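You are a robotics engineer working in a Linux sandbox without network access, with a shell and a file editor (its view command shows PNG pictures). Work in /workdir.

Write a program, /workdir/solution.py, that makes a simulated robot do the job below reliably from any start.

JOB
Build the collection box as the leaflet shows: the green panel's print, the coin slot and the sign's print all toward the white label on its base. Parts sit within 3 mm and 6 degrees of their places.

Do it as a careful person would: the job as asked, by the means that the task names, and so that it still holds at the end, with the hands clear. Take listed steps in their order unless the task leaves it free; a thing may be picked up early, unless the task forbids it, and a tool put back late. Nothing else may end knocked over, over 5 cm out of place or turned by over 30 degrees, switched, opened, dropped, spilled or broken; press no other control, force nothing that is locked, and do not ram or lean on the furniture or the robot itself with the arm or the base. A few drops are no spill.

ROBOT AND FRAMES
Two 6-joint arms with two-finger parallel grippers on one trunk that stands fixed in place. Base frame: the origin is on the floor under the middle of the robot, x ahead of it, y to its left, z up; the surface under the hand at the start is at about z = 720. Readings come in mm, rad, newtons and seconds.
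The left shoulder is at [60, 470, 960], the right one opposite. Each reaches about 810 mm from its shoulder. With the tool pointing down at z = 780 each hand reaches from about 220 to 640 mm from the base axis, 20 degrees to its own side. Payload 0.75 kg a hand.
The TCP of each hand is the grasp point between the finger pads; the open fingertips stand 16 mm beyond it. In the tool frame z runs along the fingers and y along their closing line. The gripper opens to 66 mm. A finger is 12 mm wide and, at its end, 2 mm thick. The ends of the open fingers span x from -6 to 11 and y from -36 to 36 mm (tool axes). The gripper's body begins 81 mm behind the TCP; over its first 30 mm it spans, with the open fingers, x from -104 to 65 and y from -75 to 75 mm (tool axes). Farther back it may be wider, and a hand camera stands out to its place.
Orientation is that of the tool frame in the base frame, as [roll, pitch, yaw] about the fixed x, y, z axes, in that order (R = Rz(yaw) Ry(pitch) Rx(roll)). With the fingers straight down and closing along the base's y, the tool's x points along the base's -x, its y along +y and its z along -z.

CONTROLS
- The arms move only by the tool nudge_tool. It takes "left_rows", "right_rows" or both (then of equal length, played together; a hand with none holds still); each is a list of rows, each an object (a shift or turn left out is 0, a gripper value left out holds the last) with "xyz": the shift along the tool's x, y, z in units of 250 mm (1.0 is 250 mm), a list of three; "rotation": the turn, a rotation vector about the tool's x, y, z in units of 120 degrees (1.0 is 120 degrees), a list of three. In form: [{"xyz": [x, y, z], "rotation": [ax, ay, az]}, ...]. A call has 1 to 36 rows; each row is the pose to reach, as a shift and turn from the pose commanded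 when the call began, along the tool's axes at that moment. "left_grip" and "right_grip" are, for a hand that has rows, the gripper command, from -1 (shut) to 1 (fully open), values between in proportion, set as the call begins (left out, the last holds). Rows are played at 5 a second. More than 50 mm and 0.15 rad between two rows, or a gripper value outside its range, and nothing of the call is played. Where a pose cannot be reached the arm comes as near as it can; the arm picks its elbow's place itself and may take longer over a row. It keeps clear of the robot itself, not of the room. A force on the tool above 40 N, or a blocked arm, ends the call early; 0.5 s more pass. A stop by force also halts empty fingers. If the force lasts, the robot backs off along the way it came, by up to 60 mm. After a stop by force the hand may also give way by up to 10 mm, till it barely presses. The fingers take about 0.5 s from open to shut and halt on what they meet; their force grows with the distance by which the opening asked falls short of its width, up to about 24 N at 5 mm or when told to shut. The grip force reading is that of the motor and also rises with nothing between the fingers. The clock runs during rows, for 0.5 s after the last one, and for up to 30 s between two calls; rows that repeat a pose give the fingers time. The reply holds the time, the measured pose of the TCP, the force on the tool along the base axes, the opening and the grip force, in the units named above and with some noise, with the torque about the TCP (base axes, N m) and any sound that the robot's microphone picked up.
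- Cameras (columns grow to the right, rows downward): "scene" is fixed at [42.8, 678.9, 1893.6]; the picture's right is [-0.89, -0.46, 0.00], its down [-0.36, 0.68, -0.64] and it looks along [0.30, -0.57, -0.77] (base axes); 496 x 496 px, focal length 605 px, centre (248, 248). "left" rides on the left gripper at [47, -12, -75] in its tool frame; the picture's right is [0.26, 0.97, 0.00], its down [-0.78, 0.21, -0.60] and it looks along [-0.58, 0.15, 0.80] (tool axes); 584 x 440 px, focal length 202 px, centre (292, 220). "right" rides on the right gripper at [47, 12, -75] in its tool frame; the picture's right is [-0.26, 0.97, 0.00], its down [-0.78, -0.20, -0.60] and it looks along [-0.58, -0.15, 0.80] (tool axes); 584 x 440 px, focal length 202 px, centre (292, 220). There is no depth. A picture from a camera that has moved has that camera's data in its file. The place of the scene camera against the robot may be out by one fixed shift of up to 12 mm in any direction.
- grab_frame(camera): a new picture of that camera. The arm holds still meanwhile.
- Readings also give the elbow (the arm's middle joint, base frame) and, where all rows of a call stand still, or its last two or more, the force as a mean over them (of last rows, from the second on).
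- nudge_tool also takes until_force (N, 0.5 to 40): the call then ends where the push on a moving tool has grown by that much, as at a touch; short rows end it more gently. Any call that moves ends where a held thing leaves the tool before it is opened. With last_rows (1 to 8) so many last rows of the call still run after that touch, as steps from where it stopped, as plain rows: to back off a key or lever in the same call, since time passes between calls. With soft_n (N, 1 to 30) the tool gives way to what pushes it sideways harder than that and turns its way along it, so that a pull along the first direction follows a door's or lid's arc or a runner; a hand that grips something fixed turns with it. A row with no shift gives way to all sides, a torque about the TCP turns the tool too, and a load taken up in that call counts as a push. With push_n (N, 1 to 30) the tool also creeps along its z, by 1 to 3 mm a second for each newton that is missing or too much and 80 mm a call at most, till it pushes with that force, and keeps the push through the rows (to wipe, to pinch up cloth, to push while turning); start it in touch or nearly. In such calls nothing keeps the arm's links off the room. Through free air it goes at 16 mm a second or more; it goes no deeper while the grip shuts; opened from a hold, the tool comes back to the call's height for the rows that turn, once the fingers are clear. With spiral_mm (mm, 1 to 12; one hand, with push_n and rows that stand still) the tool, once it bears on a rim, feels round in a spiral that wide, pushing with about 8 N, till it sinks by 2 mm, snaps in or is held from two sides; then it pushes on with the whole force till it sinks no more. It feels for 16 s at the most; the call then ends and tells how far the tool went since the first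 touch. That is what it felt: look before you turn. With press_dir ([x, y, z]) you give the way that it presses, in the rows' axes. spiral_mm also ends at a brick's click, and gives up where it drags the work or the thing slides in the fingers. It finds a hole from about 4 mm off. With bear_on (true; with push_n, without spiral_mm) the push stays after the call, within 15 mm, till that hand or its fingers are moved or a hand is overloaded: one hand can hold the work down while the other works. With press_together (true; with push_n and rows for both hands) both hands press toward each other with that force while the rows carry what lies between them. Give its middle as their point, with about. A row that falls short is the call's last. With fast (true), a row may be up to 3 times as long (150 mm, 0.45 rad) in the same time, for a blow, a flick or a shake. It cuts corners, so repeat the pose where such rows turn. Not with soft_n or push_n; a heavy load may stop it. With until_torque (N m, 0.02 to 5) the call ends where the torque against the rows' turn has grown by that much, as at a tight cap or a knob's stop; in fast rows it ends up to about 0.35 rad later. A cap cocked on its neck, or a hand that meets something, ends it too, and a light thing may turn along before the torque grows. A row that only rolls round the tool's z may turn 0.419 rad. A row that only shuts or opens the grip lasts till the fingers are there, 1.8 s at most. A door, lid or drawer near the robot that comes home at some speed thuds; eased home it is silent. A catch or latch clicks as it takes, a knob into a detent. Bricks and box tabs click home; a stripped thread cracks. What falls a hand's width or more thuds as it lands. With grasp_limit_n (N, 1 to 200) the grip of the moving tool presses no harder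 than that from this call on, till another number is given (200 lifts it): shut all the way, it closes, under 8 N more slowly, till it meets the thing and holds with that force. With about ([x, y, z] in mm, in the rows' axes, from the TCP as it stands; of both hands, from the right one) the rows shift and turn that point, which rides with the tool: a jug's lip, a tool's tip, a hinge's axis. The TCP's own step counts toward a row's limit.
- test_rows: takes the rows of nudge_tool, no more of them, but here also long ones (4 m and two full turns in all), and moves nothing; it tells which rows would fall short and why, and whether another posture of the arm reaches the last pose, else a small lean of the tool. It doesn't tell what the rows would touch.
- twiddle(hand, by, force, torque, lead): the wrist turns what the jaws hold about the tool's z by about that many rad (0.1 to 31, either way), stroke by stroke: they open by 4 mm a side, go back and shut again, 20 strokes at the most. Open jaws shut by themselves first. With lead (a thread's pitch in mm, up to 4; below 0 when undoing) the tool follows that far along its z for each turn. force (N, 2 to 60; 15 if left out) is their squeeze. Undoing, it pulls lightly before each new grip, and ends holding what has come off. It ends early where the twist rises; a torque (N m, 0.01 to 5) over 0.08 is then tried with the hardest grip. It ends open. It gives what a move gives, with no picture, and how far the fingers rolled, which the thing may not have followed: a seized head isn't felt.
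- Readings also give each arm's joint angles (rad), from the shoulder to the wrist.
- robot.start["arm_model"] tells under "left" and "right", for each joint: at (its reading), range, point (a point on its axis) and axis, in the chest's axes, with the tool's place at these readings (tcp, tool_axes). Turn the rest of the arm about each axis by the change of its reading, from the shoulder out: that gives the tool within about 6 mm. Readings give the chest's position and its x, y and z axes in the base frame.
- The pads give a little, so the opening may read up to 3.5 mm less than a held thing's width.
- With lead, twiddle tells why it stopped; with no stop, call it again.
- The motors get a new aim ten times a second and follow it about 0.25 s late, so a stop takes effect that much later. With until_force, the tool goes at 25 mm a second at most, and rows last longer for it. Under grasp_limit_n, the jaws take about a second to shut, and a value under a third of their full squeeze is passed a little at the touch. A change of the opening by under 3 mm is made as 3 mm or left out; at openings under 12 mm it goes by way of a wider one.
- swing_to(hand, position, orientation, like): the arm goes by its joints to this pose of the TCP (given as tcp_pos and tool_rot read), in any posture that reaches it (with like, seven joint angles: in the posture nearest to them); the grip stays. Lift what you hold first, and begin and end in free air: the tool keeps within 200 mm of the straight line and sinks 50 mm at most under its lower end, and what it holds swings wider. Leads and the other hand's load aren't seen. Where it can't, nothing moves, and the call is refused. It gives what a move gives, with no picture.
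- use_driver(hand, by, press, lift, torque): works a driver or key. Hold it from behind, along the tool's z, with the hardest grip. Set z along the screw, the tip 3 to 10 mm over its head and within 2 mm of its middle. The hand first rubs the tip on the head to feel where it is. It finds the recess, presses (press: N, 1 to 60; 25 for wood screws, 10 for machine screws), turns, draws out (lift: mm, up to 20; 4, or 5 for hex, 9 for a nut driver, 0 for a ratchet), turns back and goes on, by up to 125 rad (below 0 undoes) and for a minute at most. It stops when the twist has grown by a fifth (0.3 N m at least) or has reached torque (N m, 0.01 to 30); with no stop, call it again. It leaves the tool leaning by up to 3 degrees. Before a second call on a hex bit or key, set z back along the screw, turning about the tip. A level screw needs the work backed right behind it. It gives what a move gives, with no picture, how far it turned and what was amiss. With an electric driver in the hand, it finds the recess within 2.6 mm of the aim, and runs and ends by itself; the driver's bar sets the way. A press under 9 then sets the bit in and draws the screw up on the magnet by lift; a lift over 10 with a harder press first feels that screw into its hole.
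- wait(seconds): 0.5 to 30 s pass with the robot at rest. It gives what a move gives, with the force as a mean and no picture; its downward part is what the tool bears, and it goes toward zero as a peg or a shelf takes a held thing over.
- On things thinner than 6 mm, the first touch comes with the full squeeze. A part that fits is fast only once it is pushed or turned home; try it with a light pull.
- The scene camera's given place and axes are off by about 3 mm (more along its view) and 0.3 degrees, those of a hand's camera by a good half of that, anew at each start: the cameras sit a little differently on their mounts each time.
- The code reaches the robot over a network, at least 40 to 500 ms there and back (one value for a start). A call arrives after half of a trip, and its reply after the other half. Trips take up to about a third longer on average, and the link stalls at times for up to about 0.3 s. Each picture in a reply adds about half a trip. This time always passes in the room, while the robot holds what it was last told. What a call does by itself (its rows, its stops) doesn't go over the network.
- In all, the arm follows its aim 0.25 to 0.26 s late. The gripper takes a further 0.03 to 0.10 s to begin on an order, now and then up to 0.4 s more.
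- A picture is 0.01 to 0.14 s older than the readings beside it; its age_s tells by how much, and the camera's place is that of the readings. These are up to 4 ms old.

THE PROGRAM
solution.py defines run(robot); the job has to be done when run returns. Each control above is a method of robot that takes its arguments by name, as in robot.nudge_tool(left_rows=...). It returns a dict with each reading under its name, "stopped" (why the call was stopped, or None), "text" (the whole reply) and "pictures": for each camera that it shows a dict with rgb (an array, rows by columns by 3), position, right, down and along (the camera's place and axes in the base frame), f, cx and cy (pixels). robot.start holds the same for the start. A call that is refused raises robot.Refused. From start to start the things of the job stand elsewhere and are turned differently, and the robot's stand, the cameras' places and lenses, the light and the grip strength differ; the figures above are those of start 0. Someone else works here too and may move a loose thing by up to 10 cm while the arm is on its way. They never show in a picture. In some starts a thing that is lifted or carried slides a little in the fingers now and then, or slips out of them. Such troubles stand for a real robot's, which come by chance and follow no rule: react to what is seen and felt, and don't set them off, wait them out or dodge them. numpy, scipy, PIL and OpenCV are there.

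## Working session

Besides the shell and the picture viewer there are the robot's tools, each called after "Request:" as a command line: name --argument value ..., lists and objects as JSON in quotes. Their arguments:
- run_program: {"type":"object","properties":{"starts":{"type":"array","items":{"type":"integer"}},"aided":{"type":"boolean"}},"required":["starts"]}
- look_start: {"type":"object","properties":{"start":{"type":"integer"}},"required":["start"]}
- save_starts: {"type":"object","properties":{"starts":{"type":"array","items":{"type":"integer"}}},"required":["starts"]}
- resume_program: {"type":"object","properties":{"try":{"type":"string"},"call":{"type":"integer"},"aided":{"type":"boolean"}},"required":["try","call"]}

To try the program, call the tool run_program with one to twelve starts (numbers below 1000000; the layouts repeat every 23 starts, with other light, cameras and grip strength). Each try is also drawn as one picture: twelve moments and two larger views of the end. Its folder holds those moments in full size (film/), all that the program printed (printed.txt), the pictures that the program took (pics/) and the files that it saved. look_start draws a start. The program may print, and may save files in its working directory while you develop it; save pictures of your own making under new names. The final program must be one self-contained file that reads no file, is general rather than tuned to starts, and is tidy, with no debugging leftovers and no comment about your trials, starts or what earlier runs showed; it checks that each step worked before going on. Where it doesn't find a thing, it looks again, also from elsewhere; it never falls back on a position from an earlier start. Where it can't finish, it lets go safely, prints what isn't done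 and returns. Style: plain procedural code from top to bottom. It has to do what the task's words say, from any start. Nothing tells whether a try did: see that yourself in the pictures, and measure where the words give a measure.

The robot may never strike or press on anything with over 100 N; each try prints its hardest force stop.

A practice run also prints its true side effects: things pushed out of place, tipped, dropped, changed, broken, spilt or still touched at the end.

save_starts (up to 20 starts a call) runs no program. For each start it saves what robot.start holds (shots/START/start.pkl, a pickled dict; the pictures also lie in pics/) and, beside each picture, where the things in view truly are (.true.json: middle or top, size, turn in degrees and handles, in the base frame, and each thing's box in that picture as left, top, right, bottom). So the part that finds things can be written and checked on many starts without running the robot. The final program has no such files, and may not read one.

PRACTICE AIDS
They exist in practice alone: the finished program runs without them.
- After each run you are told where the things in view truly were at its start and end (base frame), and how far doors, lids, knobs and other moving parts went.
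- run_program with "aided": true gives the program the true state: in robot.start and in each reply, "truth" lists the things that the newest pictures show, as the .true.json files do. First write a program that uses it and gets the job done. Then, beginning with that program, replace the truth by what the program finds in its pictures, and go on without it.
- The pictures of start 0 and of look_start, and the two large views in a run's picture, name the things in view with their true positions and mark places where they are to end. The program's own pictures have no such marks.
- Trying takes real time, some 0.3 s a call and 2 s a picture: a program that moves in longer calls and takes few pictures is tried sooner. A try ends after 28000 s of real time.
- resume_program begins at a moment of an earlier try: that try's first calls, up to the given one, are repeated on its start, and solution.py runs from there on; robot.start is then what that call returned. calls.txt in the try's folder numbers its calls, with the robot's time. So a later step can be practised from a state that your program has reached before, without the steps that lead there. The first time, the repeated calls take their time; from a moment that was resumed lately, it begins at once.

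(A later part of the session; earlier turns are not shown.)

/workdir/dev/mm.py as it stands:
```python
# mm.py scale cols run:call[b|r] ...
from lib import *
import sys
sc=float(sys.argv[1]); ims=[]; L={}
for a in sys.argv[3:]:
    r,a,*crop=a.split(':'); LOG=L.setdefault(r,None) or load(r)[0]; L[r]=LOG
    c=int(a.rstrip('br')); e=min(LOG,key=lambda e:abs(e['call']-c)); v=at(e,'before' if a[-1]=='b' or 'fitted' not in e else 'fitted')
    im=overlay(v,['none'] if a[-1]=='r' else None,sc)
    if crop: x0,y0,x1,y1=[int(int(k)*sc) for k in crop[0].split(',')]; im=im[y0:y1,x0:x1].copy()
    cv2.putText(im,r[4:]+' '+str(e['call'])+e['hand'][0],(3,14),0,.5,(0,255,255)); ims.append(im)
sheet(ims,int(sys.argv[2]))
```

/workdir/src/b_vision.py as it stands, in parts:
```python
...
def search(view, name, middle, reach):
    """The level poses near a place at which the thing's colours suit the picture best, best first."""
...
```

```bash
cd /workdir/runs; for r in 200:375:520 117:427:500 203:404:470 202:369:482 101:466:508; do IFS=: read s a b <<< $r; echo == $s; grep -E "hover|stroke|left " 018_start$s/trace.txt | awk -v a=$a -v b=$b '$1>a && $1<b' | cut -c1-170 | sed 's/  */ /g; s/stroke //'; done; cd ../dev; python3 t30.py 018_start200:385:500
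```

```text
== 200
404 581 hover [-1. -1.] A[-3.7 -3.5 3.8] B[-3.8 -3.1 7.2] turn[ 1.9 -1.6 0.2] base[361.9 -90.7 -76.3]
407 583 (0, -3, -3, 1) A[-2.7 -1.9 -6.3] B[-2.8 -2.3 -1.9] turn[ 2.4 -2.2 -0.2] base[361.8 -90.4 -76.3]
410 586 (0.5, 7, -3.5, 1) A[7.2 3.9 0.2] B[7.2 2.8 4. ] turn[ 2. -1.9 -0.5] base[361.7 -90.3 -76.2]
413 588 (0.5, 7, -3.5, 1) A[ 6.9 4.9 -0. ] B[6.8 3.7 3.7] turn[ 2.1 -1.8 -0.6] base[361.7 -90.2 -76.1]
443 638 hover [-1. -1.] A[-3.2 -2. 1.3] B[-3.2 -1.3 5.1] turn[ 2. -1.9 0.4] base[364.1 -92.2 -76.5]
446 640 (0, -3, -3, 1) A[-2.4 -2.1 -4.1] B[-2.4 -2. -0. ] turn[ 2.2 -2. 0.1] base[364.2 -91.4 -76.3]
449 643 (0.5, 7, -3.5, 1) A[6.2 0.7 0.1] B[ 6.1 -1. 2.3] turn[ 1.7 -1.1 -0.8] base[364.6 -91.2 -76.3]
452 646 (0.5, 7, -3.5, 1) A[6.1 2.2 0.3] B[ 6.1 1.1 -1.9] turn[ 1.5 1.1 -0.6] base[364.6 -91.1 -76.2]
469 666 hover [-1. -1.] A[-1.5 -2.6 3.6] B[-1.6 -2.4 8.4] turn[ 2.1 -2.4 0.2] base[363.8 -93.2 -76.3]
472 667 (0, -3, -3, 1) A[-2.9 -2.3 -3.8] B[-2.9 -2.5 -0. ] turn[ 2.2 -1.9 -0.1] base[364.1 -92.9 -76.4]
475 670 (0.5, 7, -3.5, 1) A[ 3.3 1.5 -1.9] B[ 3.3 0.5 -4.6] turn[ 1.9 1.3 -0.5] base[364.3 -93.5 -76.1]
478 675 (2.5, 0, -9, 0) A[-1.2 2.1 -2. ] B[ -1.6 1.7 -12.1] turn[ 0.9 5. -0.2] base[364.4 -93.7 -76. ]
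481 680 (2.5, 0, -9, 0) A[-1.1 2. -1.6] B[ -1.5 0.7 -11.6] turn[ 0.8 5. -0.7] base[364.3 -93.7 -76. ]
496 698 hover [-1. -1.] A[-1.7 -2. 2.1] B[-1.8 -2.1 6.9] turn[ 2.3 -2.4 0. ] base[363.2 -94. -75.9]
499 699 (0, -3, -3, 1) A[-3.4 -2.6 -1.2] B[-3.5 -3.5 3.2] turn[ 2.1 -2.2 -0.4] base[363.2 -93.8 -75.9]
502 701 (0, -3, -3, 1) A[-4.5 -1.6 -1.8] B[-4.6 -2.1 1.9] turn[ 2.2 -1.8 -0.2] base[363.2 -93.6 -75.8]
505 705 (0.5, 7, -3.5, 1) A[ 4.3 8.7 -1.6] B[4.3 7.6 0.2] turn[ 1.7 -0.9 -0.6] base[363.1 -93.5 -75.8]
508 709 (2.5, 0, -9, 0) A[-1. 6.8 -1.8] B[ -1.5 5.8 -12.7] turn[ 0.9 5.4 -0.5] base[363.1 -93.5 -75.7]
511 714 (2.5, 0, -9, 0) A[-1. 5.4 -0.8] B[ -1.5 4.1 -11.6] turn[ 0.8 5.3 -0.7] base[363.1 -93.5 -75.7]
== 117
454 676 hover [-1. -1.] A[-3.3 -3.3 3.9] B[-3.3 -3.1 7.7] turn[ 1.9 -1.8 0.1] base[350.3 -55.1 -83.6]
457 678 (0, -3, -3, 1) A[-1.3 -2.1 -2. ] B[-1.4 -2.3 2.9] turn[ 2.3 -2.5 -0.1] base[350.2 -55. -83.7]
460 680 (0, -3, -3, 1) A[-4.8 -3.5 -3.5] B[-4.8 -3.8 -0.2] turn[ 1.9 -1.6 -0.1] base[350. -54.9 -83.6]
463 684 (0.5, 7, -3.5, 1) A[ 5.5 4.3 -1.6] B[5.5 3.3 1.3] turn[ 1.7 -1.5 -0.5] base[350.4 -55.1 -83.7]
466 688 (2.5, 0, -9, 0) A[-0.3 2. -0.9] B[ -0.6 0.7 -10.1] turn[ 0.8 4.5 -0.7] base[350.3 -55. -83.6]
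469 693 (2.5, 0, -9, 0) A[ 0.1 2.4 -0.8] B[ -0.3 1.1 -10.2] turn[ 0.8 4.7 -0.6] base[350.3 -55.1 -83.6]
481 708 hover [-1. -1.] A[-3.6 -2.8 2.7] B[-3.6 -2.8 6.3] turn[ 1.8 -1.8 0. ] base[350.2 -55.1 -83.7]
484 710 (0, -3, -3, 1) A[-2. -2.5 -3. ] B[-2.1 -2.4 1.1] turn[ 2.1 -2. 0.1] base[350.3 -55.2 -83.8]
487 713 (0.5, 7, -3.5, 1) A[ 3.3 3.4 -6.1] B[ 3.3 2.7 -3.9] turn[ 1.7 -1.1 -0.3] base[350.4 -55.3 -83.7]
490 718 (2.5, 0, -9, 0) A[ 0.6 0.8 -9.1] B[ 0.6 0.9 -9.7] turn[0.5 0.3 0. ] base[350.5 -55.4 -83.6]
496 724 left 0.97 [-0.58 0.64 0.07] [ 0.42 0.03 -0.8 ]
== 203
429 775 hover [-1. -1.] A[-3.3 -3.6 2.7] B[-3.3 -3.2 6.4] turn[ 2. -1.9 0.2] base[359.2 -49. -86.3]
432 777 (0, -3, -3, 1) A[-2.5 -3.1 -3.7] B[-2.6 -2.7 0.7] turn[ 2.2 -2.2 0.2] base[359.2 -48.9 -86.3]
435 782 (0.5, 7, -3.5, 1) A[6.4 4.9 0.2] B[6.4 5. 2.7] turn[ 1.5 -1.2 0.1] base[359.3 -49. -86.3]
438 785 (0.5, 7, -3.5, 1) A[5.8 5.6 0.5] B[5.8 5.1 0.3] turn[ 1.1 0.1 -0.2] base[359.4 -49. -86.2]
452 804 hover [-1. -1.] A[-2.5 -1.8 4.7] B[-2.6 -1.8 8.9] turn[ 2.1 -2.1 0. ] base[359.2 -48.9 -86.1]
455 806 (0, -3, -3, 1) A[-2.5 -2.7 -3.4] B[-2.6 -2.7 1.1] turn[ 2.3 -2.2 0. ] base[359.2 -48.9 -86.1]
458 810 (0.5, 7, -3.5, 1) A[ 3.9 4. -4.3] B[ 3.9 3.8 -1.2] turn[ 2. -1.5 -0.1] base[359.4 -49.2 -86.1]
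461 815 (2.5, 0, -9, 0) A[ 0. 0.8 -8.5] B[ 0. 0.7 -9.5] turn[ 0.2 0.5 -0. ] base[359.4 -49.2 -86. ]
467 823 left 0.95 [-0.86 0.44 0.26] [ 0.24 0.13 -0.35]
== 202
421 608 hover [-1. -1.] A[-2.8 -3.2 3.1] B[-2.8 -3.1 6.9] turn[ 1.8 -1.9 0.1] base[363.3 -49.8 -88.2]
424 610 (0, -3, -3, 1) A[-2.6 -3.6 -2.9] B[-2.6 -4. 1.5] turn[ 1.9 -2.2 -0.2] base[363.2 -49.9 -88.2]
427 614 (0.5, 7, -3.5, 1) A[8.6 6.2 0.5] B[8.4 5.3 5.8] turn[ 2.1 -2.6 -0.4] base[363. -49.6 -88. ]
430 616 (0.5, 7, -3.5, 1) A[ 6.2 5.4 -0. ] B[6.1 6.2 1.8] turn[ 1.6 -0.9 0.4] base[363. -49.6 -88.1]
442 628 hover [-1. -1.] A[-3.7 -2.9 3.2] B[-3.7 -2.7 6.9] turn[ 1.9 -1.8 0.2] base[362.6 -49.6 -88. ]
445 630 (0, -3, -3, 1) A[-3.9 -3.7 -3.9] B[-3.9 -3.5 -0.9] turn[ 2.1 -1.5 0.2] base[362.6 -49.8 -88. ]
448 633 (0.5, 7, -3.5, 1) A[ 5. 4.7 -1.5] B[ 5. 3.5 -0.6] turn[ 1.8 -0.4 -0.6] base[362.6 -49.8 -88. ]
451 637 (2.5, 0, -9, 0) A[-0.3 2.1 -1.9] B[-0.5 2. -9.9] turn[ 1.2 3.9 -0.1] base[362.5 -49.7 -88. ]
454 642 (2.5, 0, -9, 0) A[-0.9 1.5 -0.8] B[-1.2 0.9 -9.4] turn[ 0.8 4.3 -0.3] base[362.2 -49.7 -88. ]
467 656 hover [-1. -1.] A[-3.6 -2.5 2.5] B[-3.7 -3.1 6.5] turn[ 2.1 -2. -0.3] base[362.1 -49.7 -88. ]
470 657 (0, -3, -3, 1) A[-2.6 -2.6 -3.8] B[-2.7 -2.5 0.2] turn[ 2.1 -2. 0.1] base[362.2 -49.8 -88. ]
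473 661 (0.5, 7, -3.5, 1) A[ 3.4 4.8 -4.3] B[ 3.4 4. -2.3] turn[ 1.6 -1. -0.4] base[362.6 -51. -87.8]
476 665 (2.5, 0, -9, 0) A[ 1.5 1.8 -8.6] B[ 1.5 2.6 -8.9] turn[0.3 0.1 0.4] base[362.7 -51.2 -87.8]
== 101
490 696 hover [-1. -1.] A[-2.7 -2.9 2.8] B[-2.7 -2.8 6.9] turn[ 1.9 -2. 0.1] base[358.8 -55.4 -99.6]
493 697 (0, -3, -3, 1) A[-5.2 -3. -3.8] B[-5.2 -3.7 -0.5] turn[ 1.8 -1.7 -0.3] base[358.9 -55.5 -99.6]
496 700 (0.5, 7, -3.5, 1) A[ 3.3 5.6 -3.9] B[ 3.3 5.3 -0.9] turn[ 1.7 -1.5 -0.1] base[359.2 -56.1 -99.7]
499 704 (2.5, 0, -9, 0) A[-1.3 1.1 -9. ] B[-1.3 0.4 -9.1] turn[ 0.1 0.1 -0.4] base[359.4 -56.2 -99.7]
505 710 left 0.97 [-0.45 0.35 0.31] [ 0.07 -0.18 -0.41]
018_start200
391 lid est [-195.1  138.5  172.8] est-true [-2.7  5.   0.8] tilt 0/0 yaw -1 foot 874.1/873
394 lid est [ -4.3 -11.7 181.9] est-true [-1.4 -0.1  0.9] tilt 3/3 yaw -0 foot 879.5/878
400 lid est [ -1.8  -2.8 158. ] est-true [-2.1  0.4 -0. ] tilt 3/3 yaw 0 foot 854.3/854
407 lid est [ -3.4  -2.9 140.8] est-true [-0.7 -0.5  1.8] tilt 3/3 yaw -0 foot 837.4/836
410 lid est [  7.    2.7 146.5] est-true [-0.7  0.5  0.5] tilt 3/3 yaw -1 foot 844.0/843
413 lid est [  6.8   3.6 146.4] est-true [-1.   1.4  0.4] tilt 3/3 yaw -1 foot 843.7/843
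433 lid est [ -6.3  -2.9 179.6] est-true [-4.6 -0.3  0.6] tilt 3/2 yaw -0 foot 877.1/877
439 lid est [ -2.9  -2.5 156.3] est-true [-4.1  0.9  0.3] tilt 3/3 yaw -0 foot 853.0/853
446 lid est [ -3.2  -2.8 142.6] est-true [-3.4  0.3  0.6] tilt 3/3 yaw 0 foot 839.6/839
449 lid est [  6.6  -0.7 145.4] est-true [-2.8 -1.4  0.4] tilt 2/2 yaw -1 foot 844.0/844
452 lid est [  7.    1.2 143.1] est-true [-2.7 -0.5  1.1] tilt 2/1 yaw -1 foot 842.0/842
459 lid est [ -5.   -2.  177.7] est-true [-6.2  1.4 -0.3] tilt 2/2 yaw -0 foot 875.9/876
465 lid est [ -3.3  -3.6 156.8] est-true [-5.9  2.2 -1.2] tilt 3/3 yaw -1 foot 854.0/855
472 lid est [ -3.5  -3.1 142.8] est-true [-5.4  1.5 -1.2] tilt 3/3 yaw -1 foot 840.0/841
475 lid est [  4.3   0.4 141.2] est-true [-5.7  1.8 -0.8] tilt 2/1 yaw -0 foot 839.3/842
478 lid est [  0.5   1.6 136.4] est-true [-5.6  2.1 -1.6] tilt 5/4 yaw -0 foot 831.3/834
481 lid est [  1.    1.1 136.6] est-true [-5.8  2.8 -1.4] tilt 5/5 yaw -1 foot 831.7/834
488 lid est [ -5.3  -3.1 182.7] est-true [-5.8  3.2 -0.3] tilt 3/3 yaw -1 foot 879.8/880
492 lid est [ -4.4  -5.3 155.5] est-true [-5.6  2.2 -0.5] tilt 3/2 yaw -1 foot 853.0/854
499 lid est [ -3.7  -3.7 145.6] est-true [-5.4  1.9 -0.4] tilt 3/3 yaw -1 foot 842.5/844
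```

```bash
cd /workdir/runs; python3 - <<'E'
import glob,re
for f in sorted(glob.glob('01[78]*/trace.txt')):
    if '104' in f: continue
    out=[];h=None
    for l in open(f):
        m=re.search(r'A\[(.*?)\]',l)
        if not m: continue
        a=[round(float(x),1) for x in m.group(1).split()]
        if 'hover' in l: h=a
        elif '(1.5, -3, -6' in l:
            if h: out.append('%s>%s'%(','.join('%.0f'%x for x in h),','.join('%.1f'%x for x in a)))
            h=None
    print(f[9:12],' | '.join(out[:11]))
E
```

```text
101 2,3,2>-0.4,0.4,-6.9 | 3,3,3>0.5,-0.6,-2.9 | 3,3,3>-0.2,0.3,-6.8
108 3,2,3>1.0,-0.2,0.3 | 1,3,2>0.7,-0.4,1.1 | 4,4,5>0.5,-0.3,3.7 | 5,3,7>1.1,2.1,4.1 | 3,5,6>0.9,1.9,4.0 | 1,2,3>0.3,0.3,-0.1 | 3,3,4>0.3,0.2,1.1 | 2,3,2>0.3,1.0,2.1 | 2,2,3>0.6,0.1,-0.3
114 2,2,1>0.7,-0.4,-4.8 | 2,2,3>0.7,0.2,-4.8 | 3,2,3>-0.1,1.4,-9.4 | 2,2,3>-0.7,-1.2,-6.0
117 3,3,2>0.4,-0.3,-7.9
122 3,2,2>-1.5,-1.8,-0.4 | 3,3,4>-0.1,0.2,-8.4 | 3,2,3>0.1,0.5,-5.0 | 1,2,2>0.4,0.2,-5.7 | 3,4,3>-0.5,0.1,-2.5 | 3,2,3>-0.6,0.1,-5.3
101 2,1,2>0.7,-0.3,-6.5 | 3,3,3>-0.6,-0.4,-6.0 | 3,4,3>-2.7,-2.7,-0.6 | 1,3,3>-0.1,0.7,-5.4 | 2,3,2>-0.9,-0.6,-2.5 | 1,1,2>-1.4,-0.5,-2.8 | 4,3,4>-1.6,-0.4,-3.0 | 3,2,4>-1.2,-0.1,-3.4 | 2,2,4>-0.8,0.2,-6.2
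108 3,2,2>0.2,-1.1,-1.3 | 3,3,2>-0.1,0.7,-5.9 | 2,4,3>-0.2,0.0,-5.3 | 3,3,3>-0.1,-0.6,-5.6
117 2,3,1>0.4,0.0,-6.3 | 3,3,3>0.2,0.1,-3.5 | 3,3,3>0.5,0.3,-3.3 | 3,2,3>0.3,0.1,-3.3 | 3,4,2>-0.2,0.4,-6.1 | 2,2,2>-3.3,-0.8,-0.9 | 2,3,2>-0.8,-0.4,-5.3
200 2,-0,2>1.2,0.0,-5.8 | 3,3,3>-0.5,1.0,-6.0 | 2,2,3>-0.0,0.0,-4.4 | 3,3,3>-0.3,-0.5,-4.4
201 2,1,2>0.1,0.2,-7.3 | 1,2,2>-0.0,0.2,-3.8 | 3,3,2>0.0,0.2,-3.9 | 3,2,3>0.2,0.1,-3.7 | 4,3,3>-2.5,-1.8,-0.3 | 2,1,1>-1.6,-1.8,-0.3 | 2,2,4>0.1,0.1,-4.1 | 3,2,2>0.1,0.6,-6.4 | 3,3,4>-0.5,-0.5,-5.7
202 3,2,1>0.4,0.1,-7.9 | 3,2,3>0.2,0.4,-4.6 | 2,2,3>-0.4,0.5,-6.1 | 3,2,3>-0.3,-0.7,-5.5
203 1,1,2>0.2,-0.3,-7.4 | 3,3,3>0.6,0.1,-4.6 | 2,2,3>-0.3,0.8,-7.6 | 3,2,3>-0.8,-0.1,-5.3
205 3,2,2>0.9,0.0,-8.6 | 4,2,3>-0.4,-0.2,-4.8 | 3,3,3>-0.1,0.5,-3.9 | 4,-0,2>-1.6,-0.6,-2.5 | 3,3,3>-1.1,0.2,-5.3
206 
```

```bash
cd /workdir/dev; cat t17.py; python3 mm.py 1 3 018_start206:2r 018_start206:4r 018_start206:6r 018_start206:8r 018_start206:10r 018_start206:12r
```

```text
from lib import *
import sys
def cands(view,name,middle,reach):
    memory,out=remember(),[]
    for suits,pose in search(view,name,middle,reach):
        place_seen(view,name,pose); sh=fit([view],[name])[name]; c,cov=agreement(view,name)
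        out.append((c*sh*min(1,.4+cov),suits,sh,c,cov,*six(where(name))[[0,1,5]])); restore(memory)
    return np.array(sorted(out,reverse=True))
for a in sys.argv[1:]:
    run,name,calls=a.split(':'); LOG=load(run)[0]
    for c in calls.split(','):
        e=min(LOG,key=lambda e:abs(e['call']-int(c))); v=at(e); assume(name,None,NOWHERE,np.zeros(6))
        print(run,name,c); print(cands(v,name,(470,where(e['hand'])[1,3]),300)[:3])
```

View /workdir/dev/m.png

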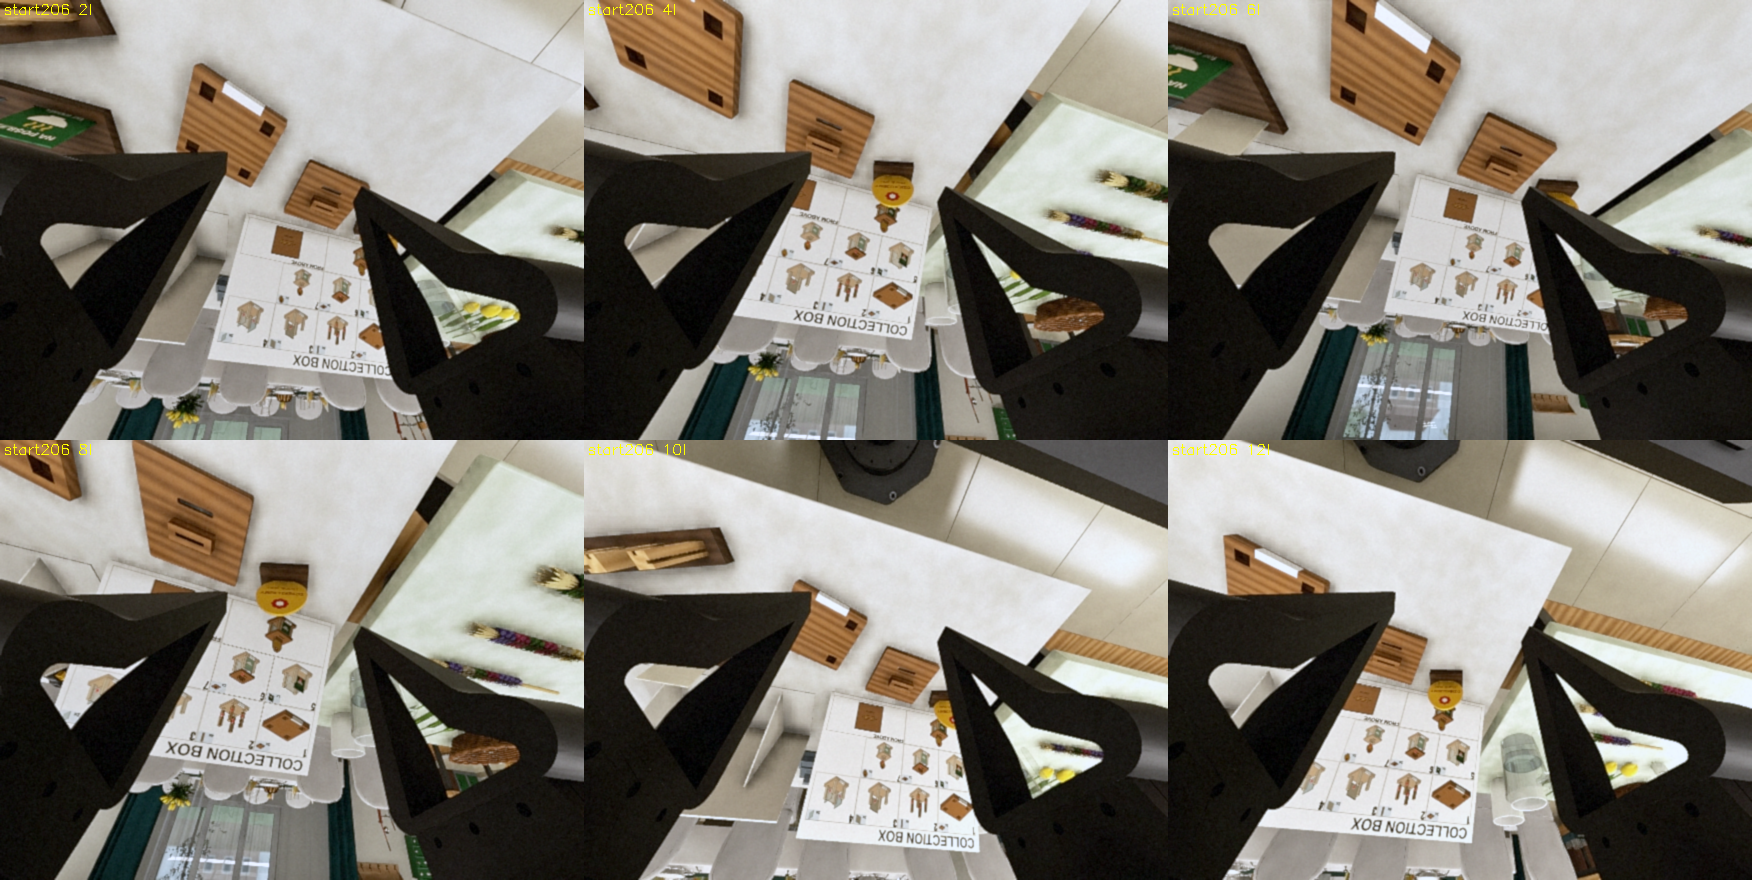

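```bash
cd /workdir && wc -l src/*.py && cat src/a_core.py
```

```text
  354 src/a_core.py
  260 src/b_vision.py
  102 src/c_motion.py
  522 src/d_job.py
 1238 total
"""Builds the collection box: four posts, four panels, the lid and the sign on the base.

The hand cameras find each part by its colours and then fit its edges.  One Kalman filter
holds the poses of the parts together with the errors of the arms and the camera mounts.
Every part goes in corner first: it is set down tilted, slid against the sides of its seat,
stood upright and pressed home.  Lengths are in mm, and turns of frames in degrees.
"""
import cv2
import numpy as np
from scipy.spatial import ConvexHull, cKDTree

TABLE = 720.0
DEG = np.pi / 180
HANDS = ("left", "right")
JOINTS = [0, 1, 3, 4, 5, 6]                      # the joints that move, of the seven that are read
PLAY = np.array([4, 11, 7, 2, 2.5, 4.5]) / 1000  # rad by which friction lets each joint trail its aim
GIVE = np.array([7, 5, 5.4, 15, 12, 45]) / 1e6   # rad by which each joint gives way per N mm
SAG = 4.2e-5                                     # rad that a joint sinks per mm of lever arm
DOWN = np.diag([-1.0, 1, -1, 1])                 # the tool with its fingers straight down
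PINCH = np.array([3.5, 0, 16])                   # where the fingertips meet, in the tool frame

POSTS = ["post 1", "post 2", "post 3", "post 4"]
PANELS = ["back panel", "first pane", "second pane", "front panel"]
NODES = [*HANDS, "left camera", "right camera", "base", "post block", "panel block", "sign block",
         *POSTS, *PANELS, "lid", "sign"]

world = {}    # all that is known during a run; see begin()
chance = np.random.default_rng(0)


# ---------------------------------------------------------------- frames

def frame(shift=(0, 0, 0), turn=(0, 0, 0)):
    """The 4x4 pose of a shift and a rotation vector."""
    pose = np.eye(4)
    pose[:3, :3] = cv2.Rodrigues(np.array(turn, float) * DEG)[0]
    pose[:3, 3] = shift
    return pose


def level(x, y, z, yaw=0):
    return frame((x, y, z), (0, 0, yaw))


def inv(pose):
    return np.linalg.inv(pose)


def apply(pose, points):
    return np.asarray(points, float) @ pose[:3, :3].T + pose[:3, 3]


def turn_of(pose):
    return cv2.Rodrigues(pose[:3, :3].copy())[0].ravel() / DEG


def yaw_of(pose):
    return np.arctan2(pose[1, 0], pose[0, 0]) / DEG


def tilt_of(pose):
    return np.arccos(np.clip(pose[2, 2], -1, 1)) / DEG


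def skew(v):
    return np.array([[0, -v[2], v[1]], [v[2], 0, -v[0]], [-v[1], v[0], 0]])


def norm(v):
    return np.linalg.norm(v, axis=-1)


def between(a, b, share):
    """The pose at a share of the straight way from a to b."""
    step = inv(a) @ b
    return a @ frame(step[:3, 3] * share, turn_of(step) * share)


def raised(pose, height):
    return frame((0, 0, height)) @ pose


# ---------------------------------------------------------------- shapes
# A part's frame lies in the middle of its underside; its front faces its own -y.

def ring(outline, z, trim=1.0):
    """The edges of a level outline, a little short of its corners."""
    a = np.c_[outline, np.full(len(outline), z)]
    b = np.roll(a, -1, axis=0)
    step = (b - a) / norm(b - a)[:, None] * trim
    return list(np.stack([a + step, b - step], axis=1))


def oblong(half_x, half_y, x=0, y=0):
    return np.array([(-1, -1), (1, -1), (1, 1), (-1, 1)]) * (half_x, half_y) + (x, y)


def uprights(corners, z0, z1):
    return [[(x, y, z0 + 1), (x, y, z1 - 1)] for x, y in corners]


def box_edges(outline, z0, z1, trim=1.0):
    return ring(outline, z0, trim) + ring(outline, z1, trim) + uprights(outline, z0, z1)


def solid(points, grow=-0.15):
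    """The planes that bound the hull of the points."""
    return np.unique(ConvexHull(points).equations.round(5), axis=0) - (0, 0, 0, grow)


def block(outline, z0, z1, grow=-0.15):
    return solid([(x, y, z) for x, y in outline for z in (z0, z1)], grow)


def spots(xs, ys, z):
    return np.array([(x, y, z) for x in xs for y in ys], float)


def fringe(half_x, half_y, z):
    return np.vstack([spots(np.linspace(-half_x, half_x, 7), (-half_y, half_y), z),
                      spots((-half_x, half_x), np.linspace(-half_y, half_y, 7)[1:-1], z)])


def make_shapes():
    """For each kind of thing: its sharp edges, the solids that block the view, and its colours."""
    sockets = oblong(48, 48)
    sides = np.vstack([spots((-20, 0, 20), (66,), 24), spots((-66, 66), (-20, 0, 20), 24)])
    base = dict(
        edges=ring(oblong(72, 72), 24, 7)[1:] + [[(x, -72, 24), (2 * x, -72, 24)] for x in (-32.5, 32.5)]
        + ring(oblong(72, 72), 4, 7) + ring(oblong(30, 6.3, 0, -66.3), 24.5, 2)[1:]
        + [edge for x, y in sockets for edge in ring(oblong(10.35, 10.35, x, y), 24, 1.5)],
        solids=[block(oblong(72, 72), 4, 24)],
        colours=[("wood", np.vstack([sides, spots((-25, 0, 25), (-45, 0, 45), 24), spots((-66, 66), (-66, 66), 24)])),
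                 ("table", spots((-20, -10, 0, 10, 20), (-66,), 24)), ("table", fringe(84, 84, 16)),
                 ("hole", np.c_[sockets, np.full(4, 24)])])
    lid = dict(
        edges=ring(oblong(68, 68), 16.5, 7) + ring(oblong(68, 68), 0, 7)
        + ring(oblong(27.9, 10.9, 0, 3.8), 37, 2) + ring(oblong(18.7, 2.7, 0, 3.8), 37, 0.7)
        + ring(oblong(22.6, 3.5, 0, -29.6), 16.5, 1.5),
        solids=[block(oblong(68, 68), 0, 16.5), block(oblong(27.9, 10.9, 0, 3.8), 16.5, 37)],
        colours=[("wood", fringe(60, 60, 16)), ("wood", spots((-48, 48), (-48, 48), 16)), ("table", fringe(80, 80, 10)),
                 ("hole", spots((-16, -8, 0, 8, 16), (-29.6,), 16)), ("hole", spots((-12, -6, 0, 6, 12), (3.8,), 37))])
    grooved = np.array([(-10, -10), (10, -10), (10, -4.5), (5, -4.5), (5, -0.5), (10, -0.5), (10, 10),
                        (-0.5, 10), (-0.5, 5), (-4.5, 5), (-4.5, 10), (-10, 10)])
    post = dict(
        edges=ring(grooved, 116, 0.9) + ring(oblong(10, 10), 0) + uprights(grooved[[0, 1, 2, 5, 6, 7, 10, 11]], 0, 116),
        solids=[block(oblong(10, 10), 0, 116)], colours=[("post", spots((-3, 3), (-3, 3), 116))])
    panel = dict(edges=box_edges(oblong(42.5, 1.5), 0, 98), solids=[block(oblong(42.5, 1.5), 0, 98)], colours=[])
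    green = [("green", spots((-37, -33, 33, 37), (0,), 50)), ("green", spots((-36, -12, 12, 36), (0,), 90))]
    angle = np.linspace(-2.65, 2.65, 25)
    egg = np.c_[40.5 * np.sin(angle) * (1 - 0.14 * np.cos(angle)), 58 + 44 * np.cos(angle)]
    faces = [np.insert(egg, 1, y, axis=1) for y in (-2, 2)]
    sign = dict(
        edges=[edge for face in faces for edge in np.stack([face[:-1], face[1:]], axis=1)] + box_edges(oblong(18, 2), 0, 13)[:4]
        + uprights(oblong(18, 2), 0, 13),
        solids=[solid(np.vstack(faces)), block(oblong(18, 2), 0, 16)],
        colours=[("yellow", spots((-32, -24, 24, 32), (0,), 60))])
    post_block = dict(
        edges=box_edges(oblong(120, 25), 0, 26), solids=[block(oblong(120, 25), 0, 26)],
        colours=[("dark", spots(np.linspace(-112, 112, 9), (-17, 17), 26)), ("table", fringe(134, 39, 16))])
    panel_block = dict(
        edges=box_edges(oblong(120, 65), 0, 20), solids=[block(oblong(120, 65), 0, 20)],
        colours=[("dark", np.vstack([fringe(112, 57, 20), spots((0,), (-30, 0, 30), 20)])), ("table", fringe(134, 79, 12))])
    sign_block = dict(
        edges=box_edges(oblong(40, 25), 0, 18), solids=[block(oblong(40, 25), 0, 18)],
        colours=[("dark", spots((-33, -11, 11, 33), (-17, 17), 18)), ("table", fringe(52, 37, 12))])
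    shapes = {"base": base, "lid": lid, "sign": sign, "post block": post_block, "panel block": panel_block,
              "sign block": sign_block, **dict.fromkeys(POSTS, post), **dict.fromkeys(PANELS, panel),
              "front panel": dict(panel, colours=green)}
    return {name: dict(shape, edges=np.array(shape["edges"], float)) for name, shape in shapes.items()}


def make_finger():
    """The solids of the finger on the tool's +y side, from its inner face, with a margin."""
    wedge = [(8, 0, 16), (8, 2.4, 16), (-1.2, 0, 16), (-1.2, 2.4, 16),
             (17.7, 20.9, -30), (17.7, 4.5, -30), (-24, 6, -48), (-24, 28, -48)]
    barrel = [(11 + 13.5 * np.cos(a), y, -48.5 + 13.5 * np.sin(a)) for a in np.arange(-60, 91, 30) * DEG for y in (7.5, 29.5)]
    return [solid(wedge, 1.8), solid(barrel, 1.8), block(oblong(21, 10.5, -3, 18), -81, -48, 1.8)]


SHAPES = make_shapes()
FINGER = make_finger()
GRIPPER = block(oblong(89, 79, -20), -200, -72)    # the body above the fingers, with a margin

# Where each part stands in its holder, and how loosely.
STOCK = {name: ("post block", level(x, 0, 6), [0.4, 0.4, 0.2, 0.4, 0.4, 0.7]) for name, x in zip(POSTS, (-90, -30, 30, 90))}
STOCK.update({name: ("panel block", level(x, y, 6), [0.6, 0.6, 0.2, 2.2, 0.1, 0.4])
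              for name, (x, y) in zip(PANELS, [(-62, 44), (62, -44), (62, 44), (-62, -44)])})
NOWHERE = level(0, 0, -9999)    # the pose of a thing that has not been found
STOCK["sign"] = ("sign block", level(0, 0, 5), [0.6, 0.6, 0.2, 4, 0.3, 0.7])


# ---------------------------------------------------------------- the arms

def forward(hand, joints):
    """The tool's pose at these joint angles, and the twist of each joint."""
    model = world["model"][hand]
    pose, twists = world["chest"], []
    for angle, j in zip(joints, JOINTS):
        axis, point = np.array(model["axis"][j]) / norm(model["axis"][j]), np.array(model["point"][j])
        direction = pose[:3, :3] @ axis
        twists.append(np.r_[skew(apply(pose, point)) @ direction, direction])
        step = frame(turn=axis * (angle - model["at"][j]) / DEG)
        step[:3, 3] = point - step[:3, :3] @ point
        pose = pose @ step
    return pose @ world["tool"][hand], np.array(twists).T


def tool_rates(pose, twists):
    """How the TCP shifts and the tool turns with each joint."""
    return np.vstack([twists[:3] - skew(pose[:3, 3]) @ twists[3:], twists[3:]])


def solve(hand, pose, joints=None):
    """The joint angles for a tool pose, next to the given ones, and by how many mm they miss it."""
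    fresh = joints is None
    if fresh:
        x, y = pose[:2, 3] - 200 * pose[:2, 2] - apply(world["chest"], world["model"][hand]["point"][0])[:2]
        joints = np.array([np.arctan2(y, x), 0.4, 1.3, 0, 1.3, 0])
        joints[5] = turn_of(inv(forward(hand, joints)[0]) @ pose)[2] * DEG
    scale = np.array([1, 1, 1, 200, 200, 200])
    for _ in range(30):
        now, twists = forward(hand, joints)
        error = np.r_[pose[:3, 3] - now[:3, 3], turn_of(pose @ inv(now)) * DEG] * scale
        if norm(error) < 0.02:
            break
        rates = tool_rates(now, twists) * scale[:, None]
        step = np.linalg.solve(rates.T @ rates + 4 * np.eye(6), rates.T @ error)
        if joints[2] <= 0.3 and step[2] < 0:    # at full stretch
            rates[:, 2] = 0
            step = np.linalg.solve(rates.T @ rates + 4 * np.eye(6), rates.T @ error)
        joints = joints + step / max(1, abs(step).max() / 0.4)
        joints[2] = max(joints[2], 0.3)
    if fresh:
        joints[5] = (joints[5] + np.pi) % (2 * np.pi) - np.pi
    return joints, norm(error)


def room(hand, pose):
    """How far, in rad, the arm stays from its limits, full stretch and a straight wrist at this pose."""
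    joints, miss = solve(hand, pose)
    low, high = np.array(world["model"][hand]["range"])[JOINTS].T
    return min((joints - low).min(), (high - joints).min(), joints[2] - 0.35, joints[4] - 0.3) - miss / 50


def read_joints(hand):
    return np.array(world["reply"][hand + "_joint angles"])[JOINTS]


def gap(hand):
    return world["reply"][hand + "_finger_gap"]


def hand_solids(pose, opening):
    """The poses and solids of the two fingers and, last, of the gripper's body."""
    fingers = [(pose @ np.diag([1, side, 1, 1]) @ frame((0, opening / 2, 0)), FINGER) for side in (-1, 1)]
    return fingers + [(pose, [GRIPPER])]


# ---------------------------------------------------------------- the filter
# Every node has six unknown errors.  An arm's are the offsets of its joint readings;
# those of a camera or a thing are a small shift and turn against the node that carries it.

def slot(name):
    return slice(6 * NODES.index(name), 6 * NODES.index(name) + 6)


def where(name):
    if name in HANDS:
        return forward(name, read_joints(name) + world["offset"][name])[0]
    if name is None:
        return np.eye(4)
    return where(world["parent"][name]) @ world["pose"][name]


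def twists_of(name):
    """How the node moves with each of the filter's errors."""
    twists = np.zeros((6, 6 * len(NODES)))
    while name is not None and name not in HANDS:
        pose = where(name)
        axes = pose[:3, :3]
        twists[:, slot(name)] = np.block([[axes, skew(pose[:3, 3]) @ axes * DEG], [0 * axes, axes * DEG]])
        name = world["parent"][name]
    if name is not None:
        twists[:, slot(name)] = forward(name, read_joints(name) + world["offset"][name])[1] * DEG
    return twists


def loosen(name, spread, about=np.eye(4)):
    """Adds doubt about a node: shifts and turns along and about the axes of a frame in it."""
    axes = about[:3, :3]
    root = np.block([[axes, skew(about[:3, 3]) @ axes * DEG], [0 * axes, axes]]) * spread
    world["cov"][slot(name), slot(name)] += root @ root.T


def assume(name, parent, pose, spread):
    """Starts a node afresh, at a pose against its parent."""
    world["parent"][name], world["pose"][name] = parent, pose
    world["cov"][slot(name)] = 0
    world["cov"][:, slot(name)] = 0
    loosen(name, spread)


def hand_over(name, parent, spread):
    """From now on the thing rides with another node."""
    assume(name, parent, inv(where(parent)) @ where(name), spread)


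def correct(errors):
    for hand in HANDS:
        world["offset"][hand] = world["offset"][hand] + errors[slot(hand)] * DEG
    for name, pose in world["pose"].items():
        world["pose"][name] = pose @ frame(*errors[slot(name)].reshape(2, 3))


def remember():
    return {key: world[key].copy() for key in ("offset", "pose", "parent", "cov")}


def restore(memory):
    world.update({key: value.copy() for key, value in memory.items()})


def keep_best(tried):
    """Of (score, memory) pairs, restores the best and gives its score."""
    score, memory = max(tried, key=lambda entry: entry[0])
    restore(memory)
    return score


def camera_pose(picture):
    pose = frame(picture["position"])
    pose[:3, :3] = np.array([picture["right"], picture["down"], picture["along"]]).T
    return frame(pose[:3, 3], turn_of(pose))


def begin(robot):
    start = robot.start
    chest = frame(start["chest position"])
    chest[:3, :3] = np.array(start["chest axes"]).T
    world.clear()
    world.update(robot=robot, reply=start, model=start["arm_model"], chest=chest, tool={}, white={},
                 aim={}, goal={}, drift={}, offset={}, pose={}, parent={}, cov=np.zeros((6 * len(NODES),) * 2))
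    for hand in HANDS:
        tool = frame(start["arm_model"][hand]["tcp"])
        tool[:3, :3] = np.array(start["arm_model"][hand]["tool_axes"]).T
        world["tool"][hand] = frame(tool[:3, 3], turn_of(tool))
        world["offset"][hand], world["drift"][hand] = np.zeros(6), np.zeros(6)
        take_up_aim(hand)
        loosen(hand, [1, 1.2, 1.5, 2, 2.5, 2.5])
        mount = inv(where(hand)) @ camera_pose(start["pictures"][hand])
        assume(hand + " camera", hand, mount, [1.3, 1.3, 1.3, 0.25, 0.25, 0.25])
    for name in SHAPES:
        assume(name, *STOCK.get(name, (None, NOWHERE, np.zeros(6))))
```

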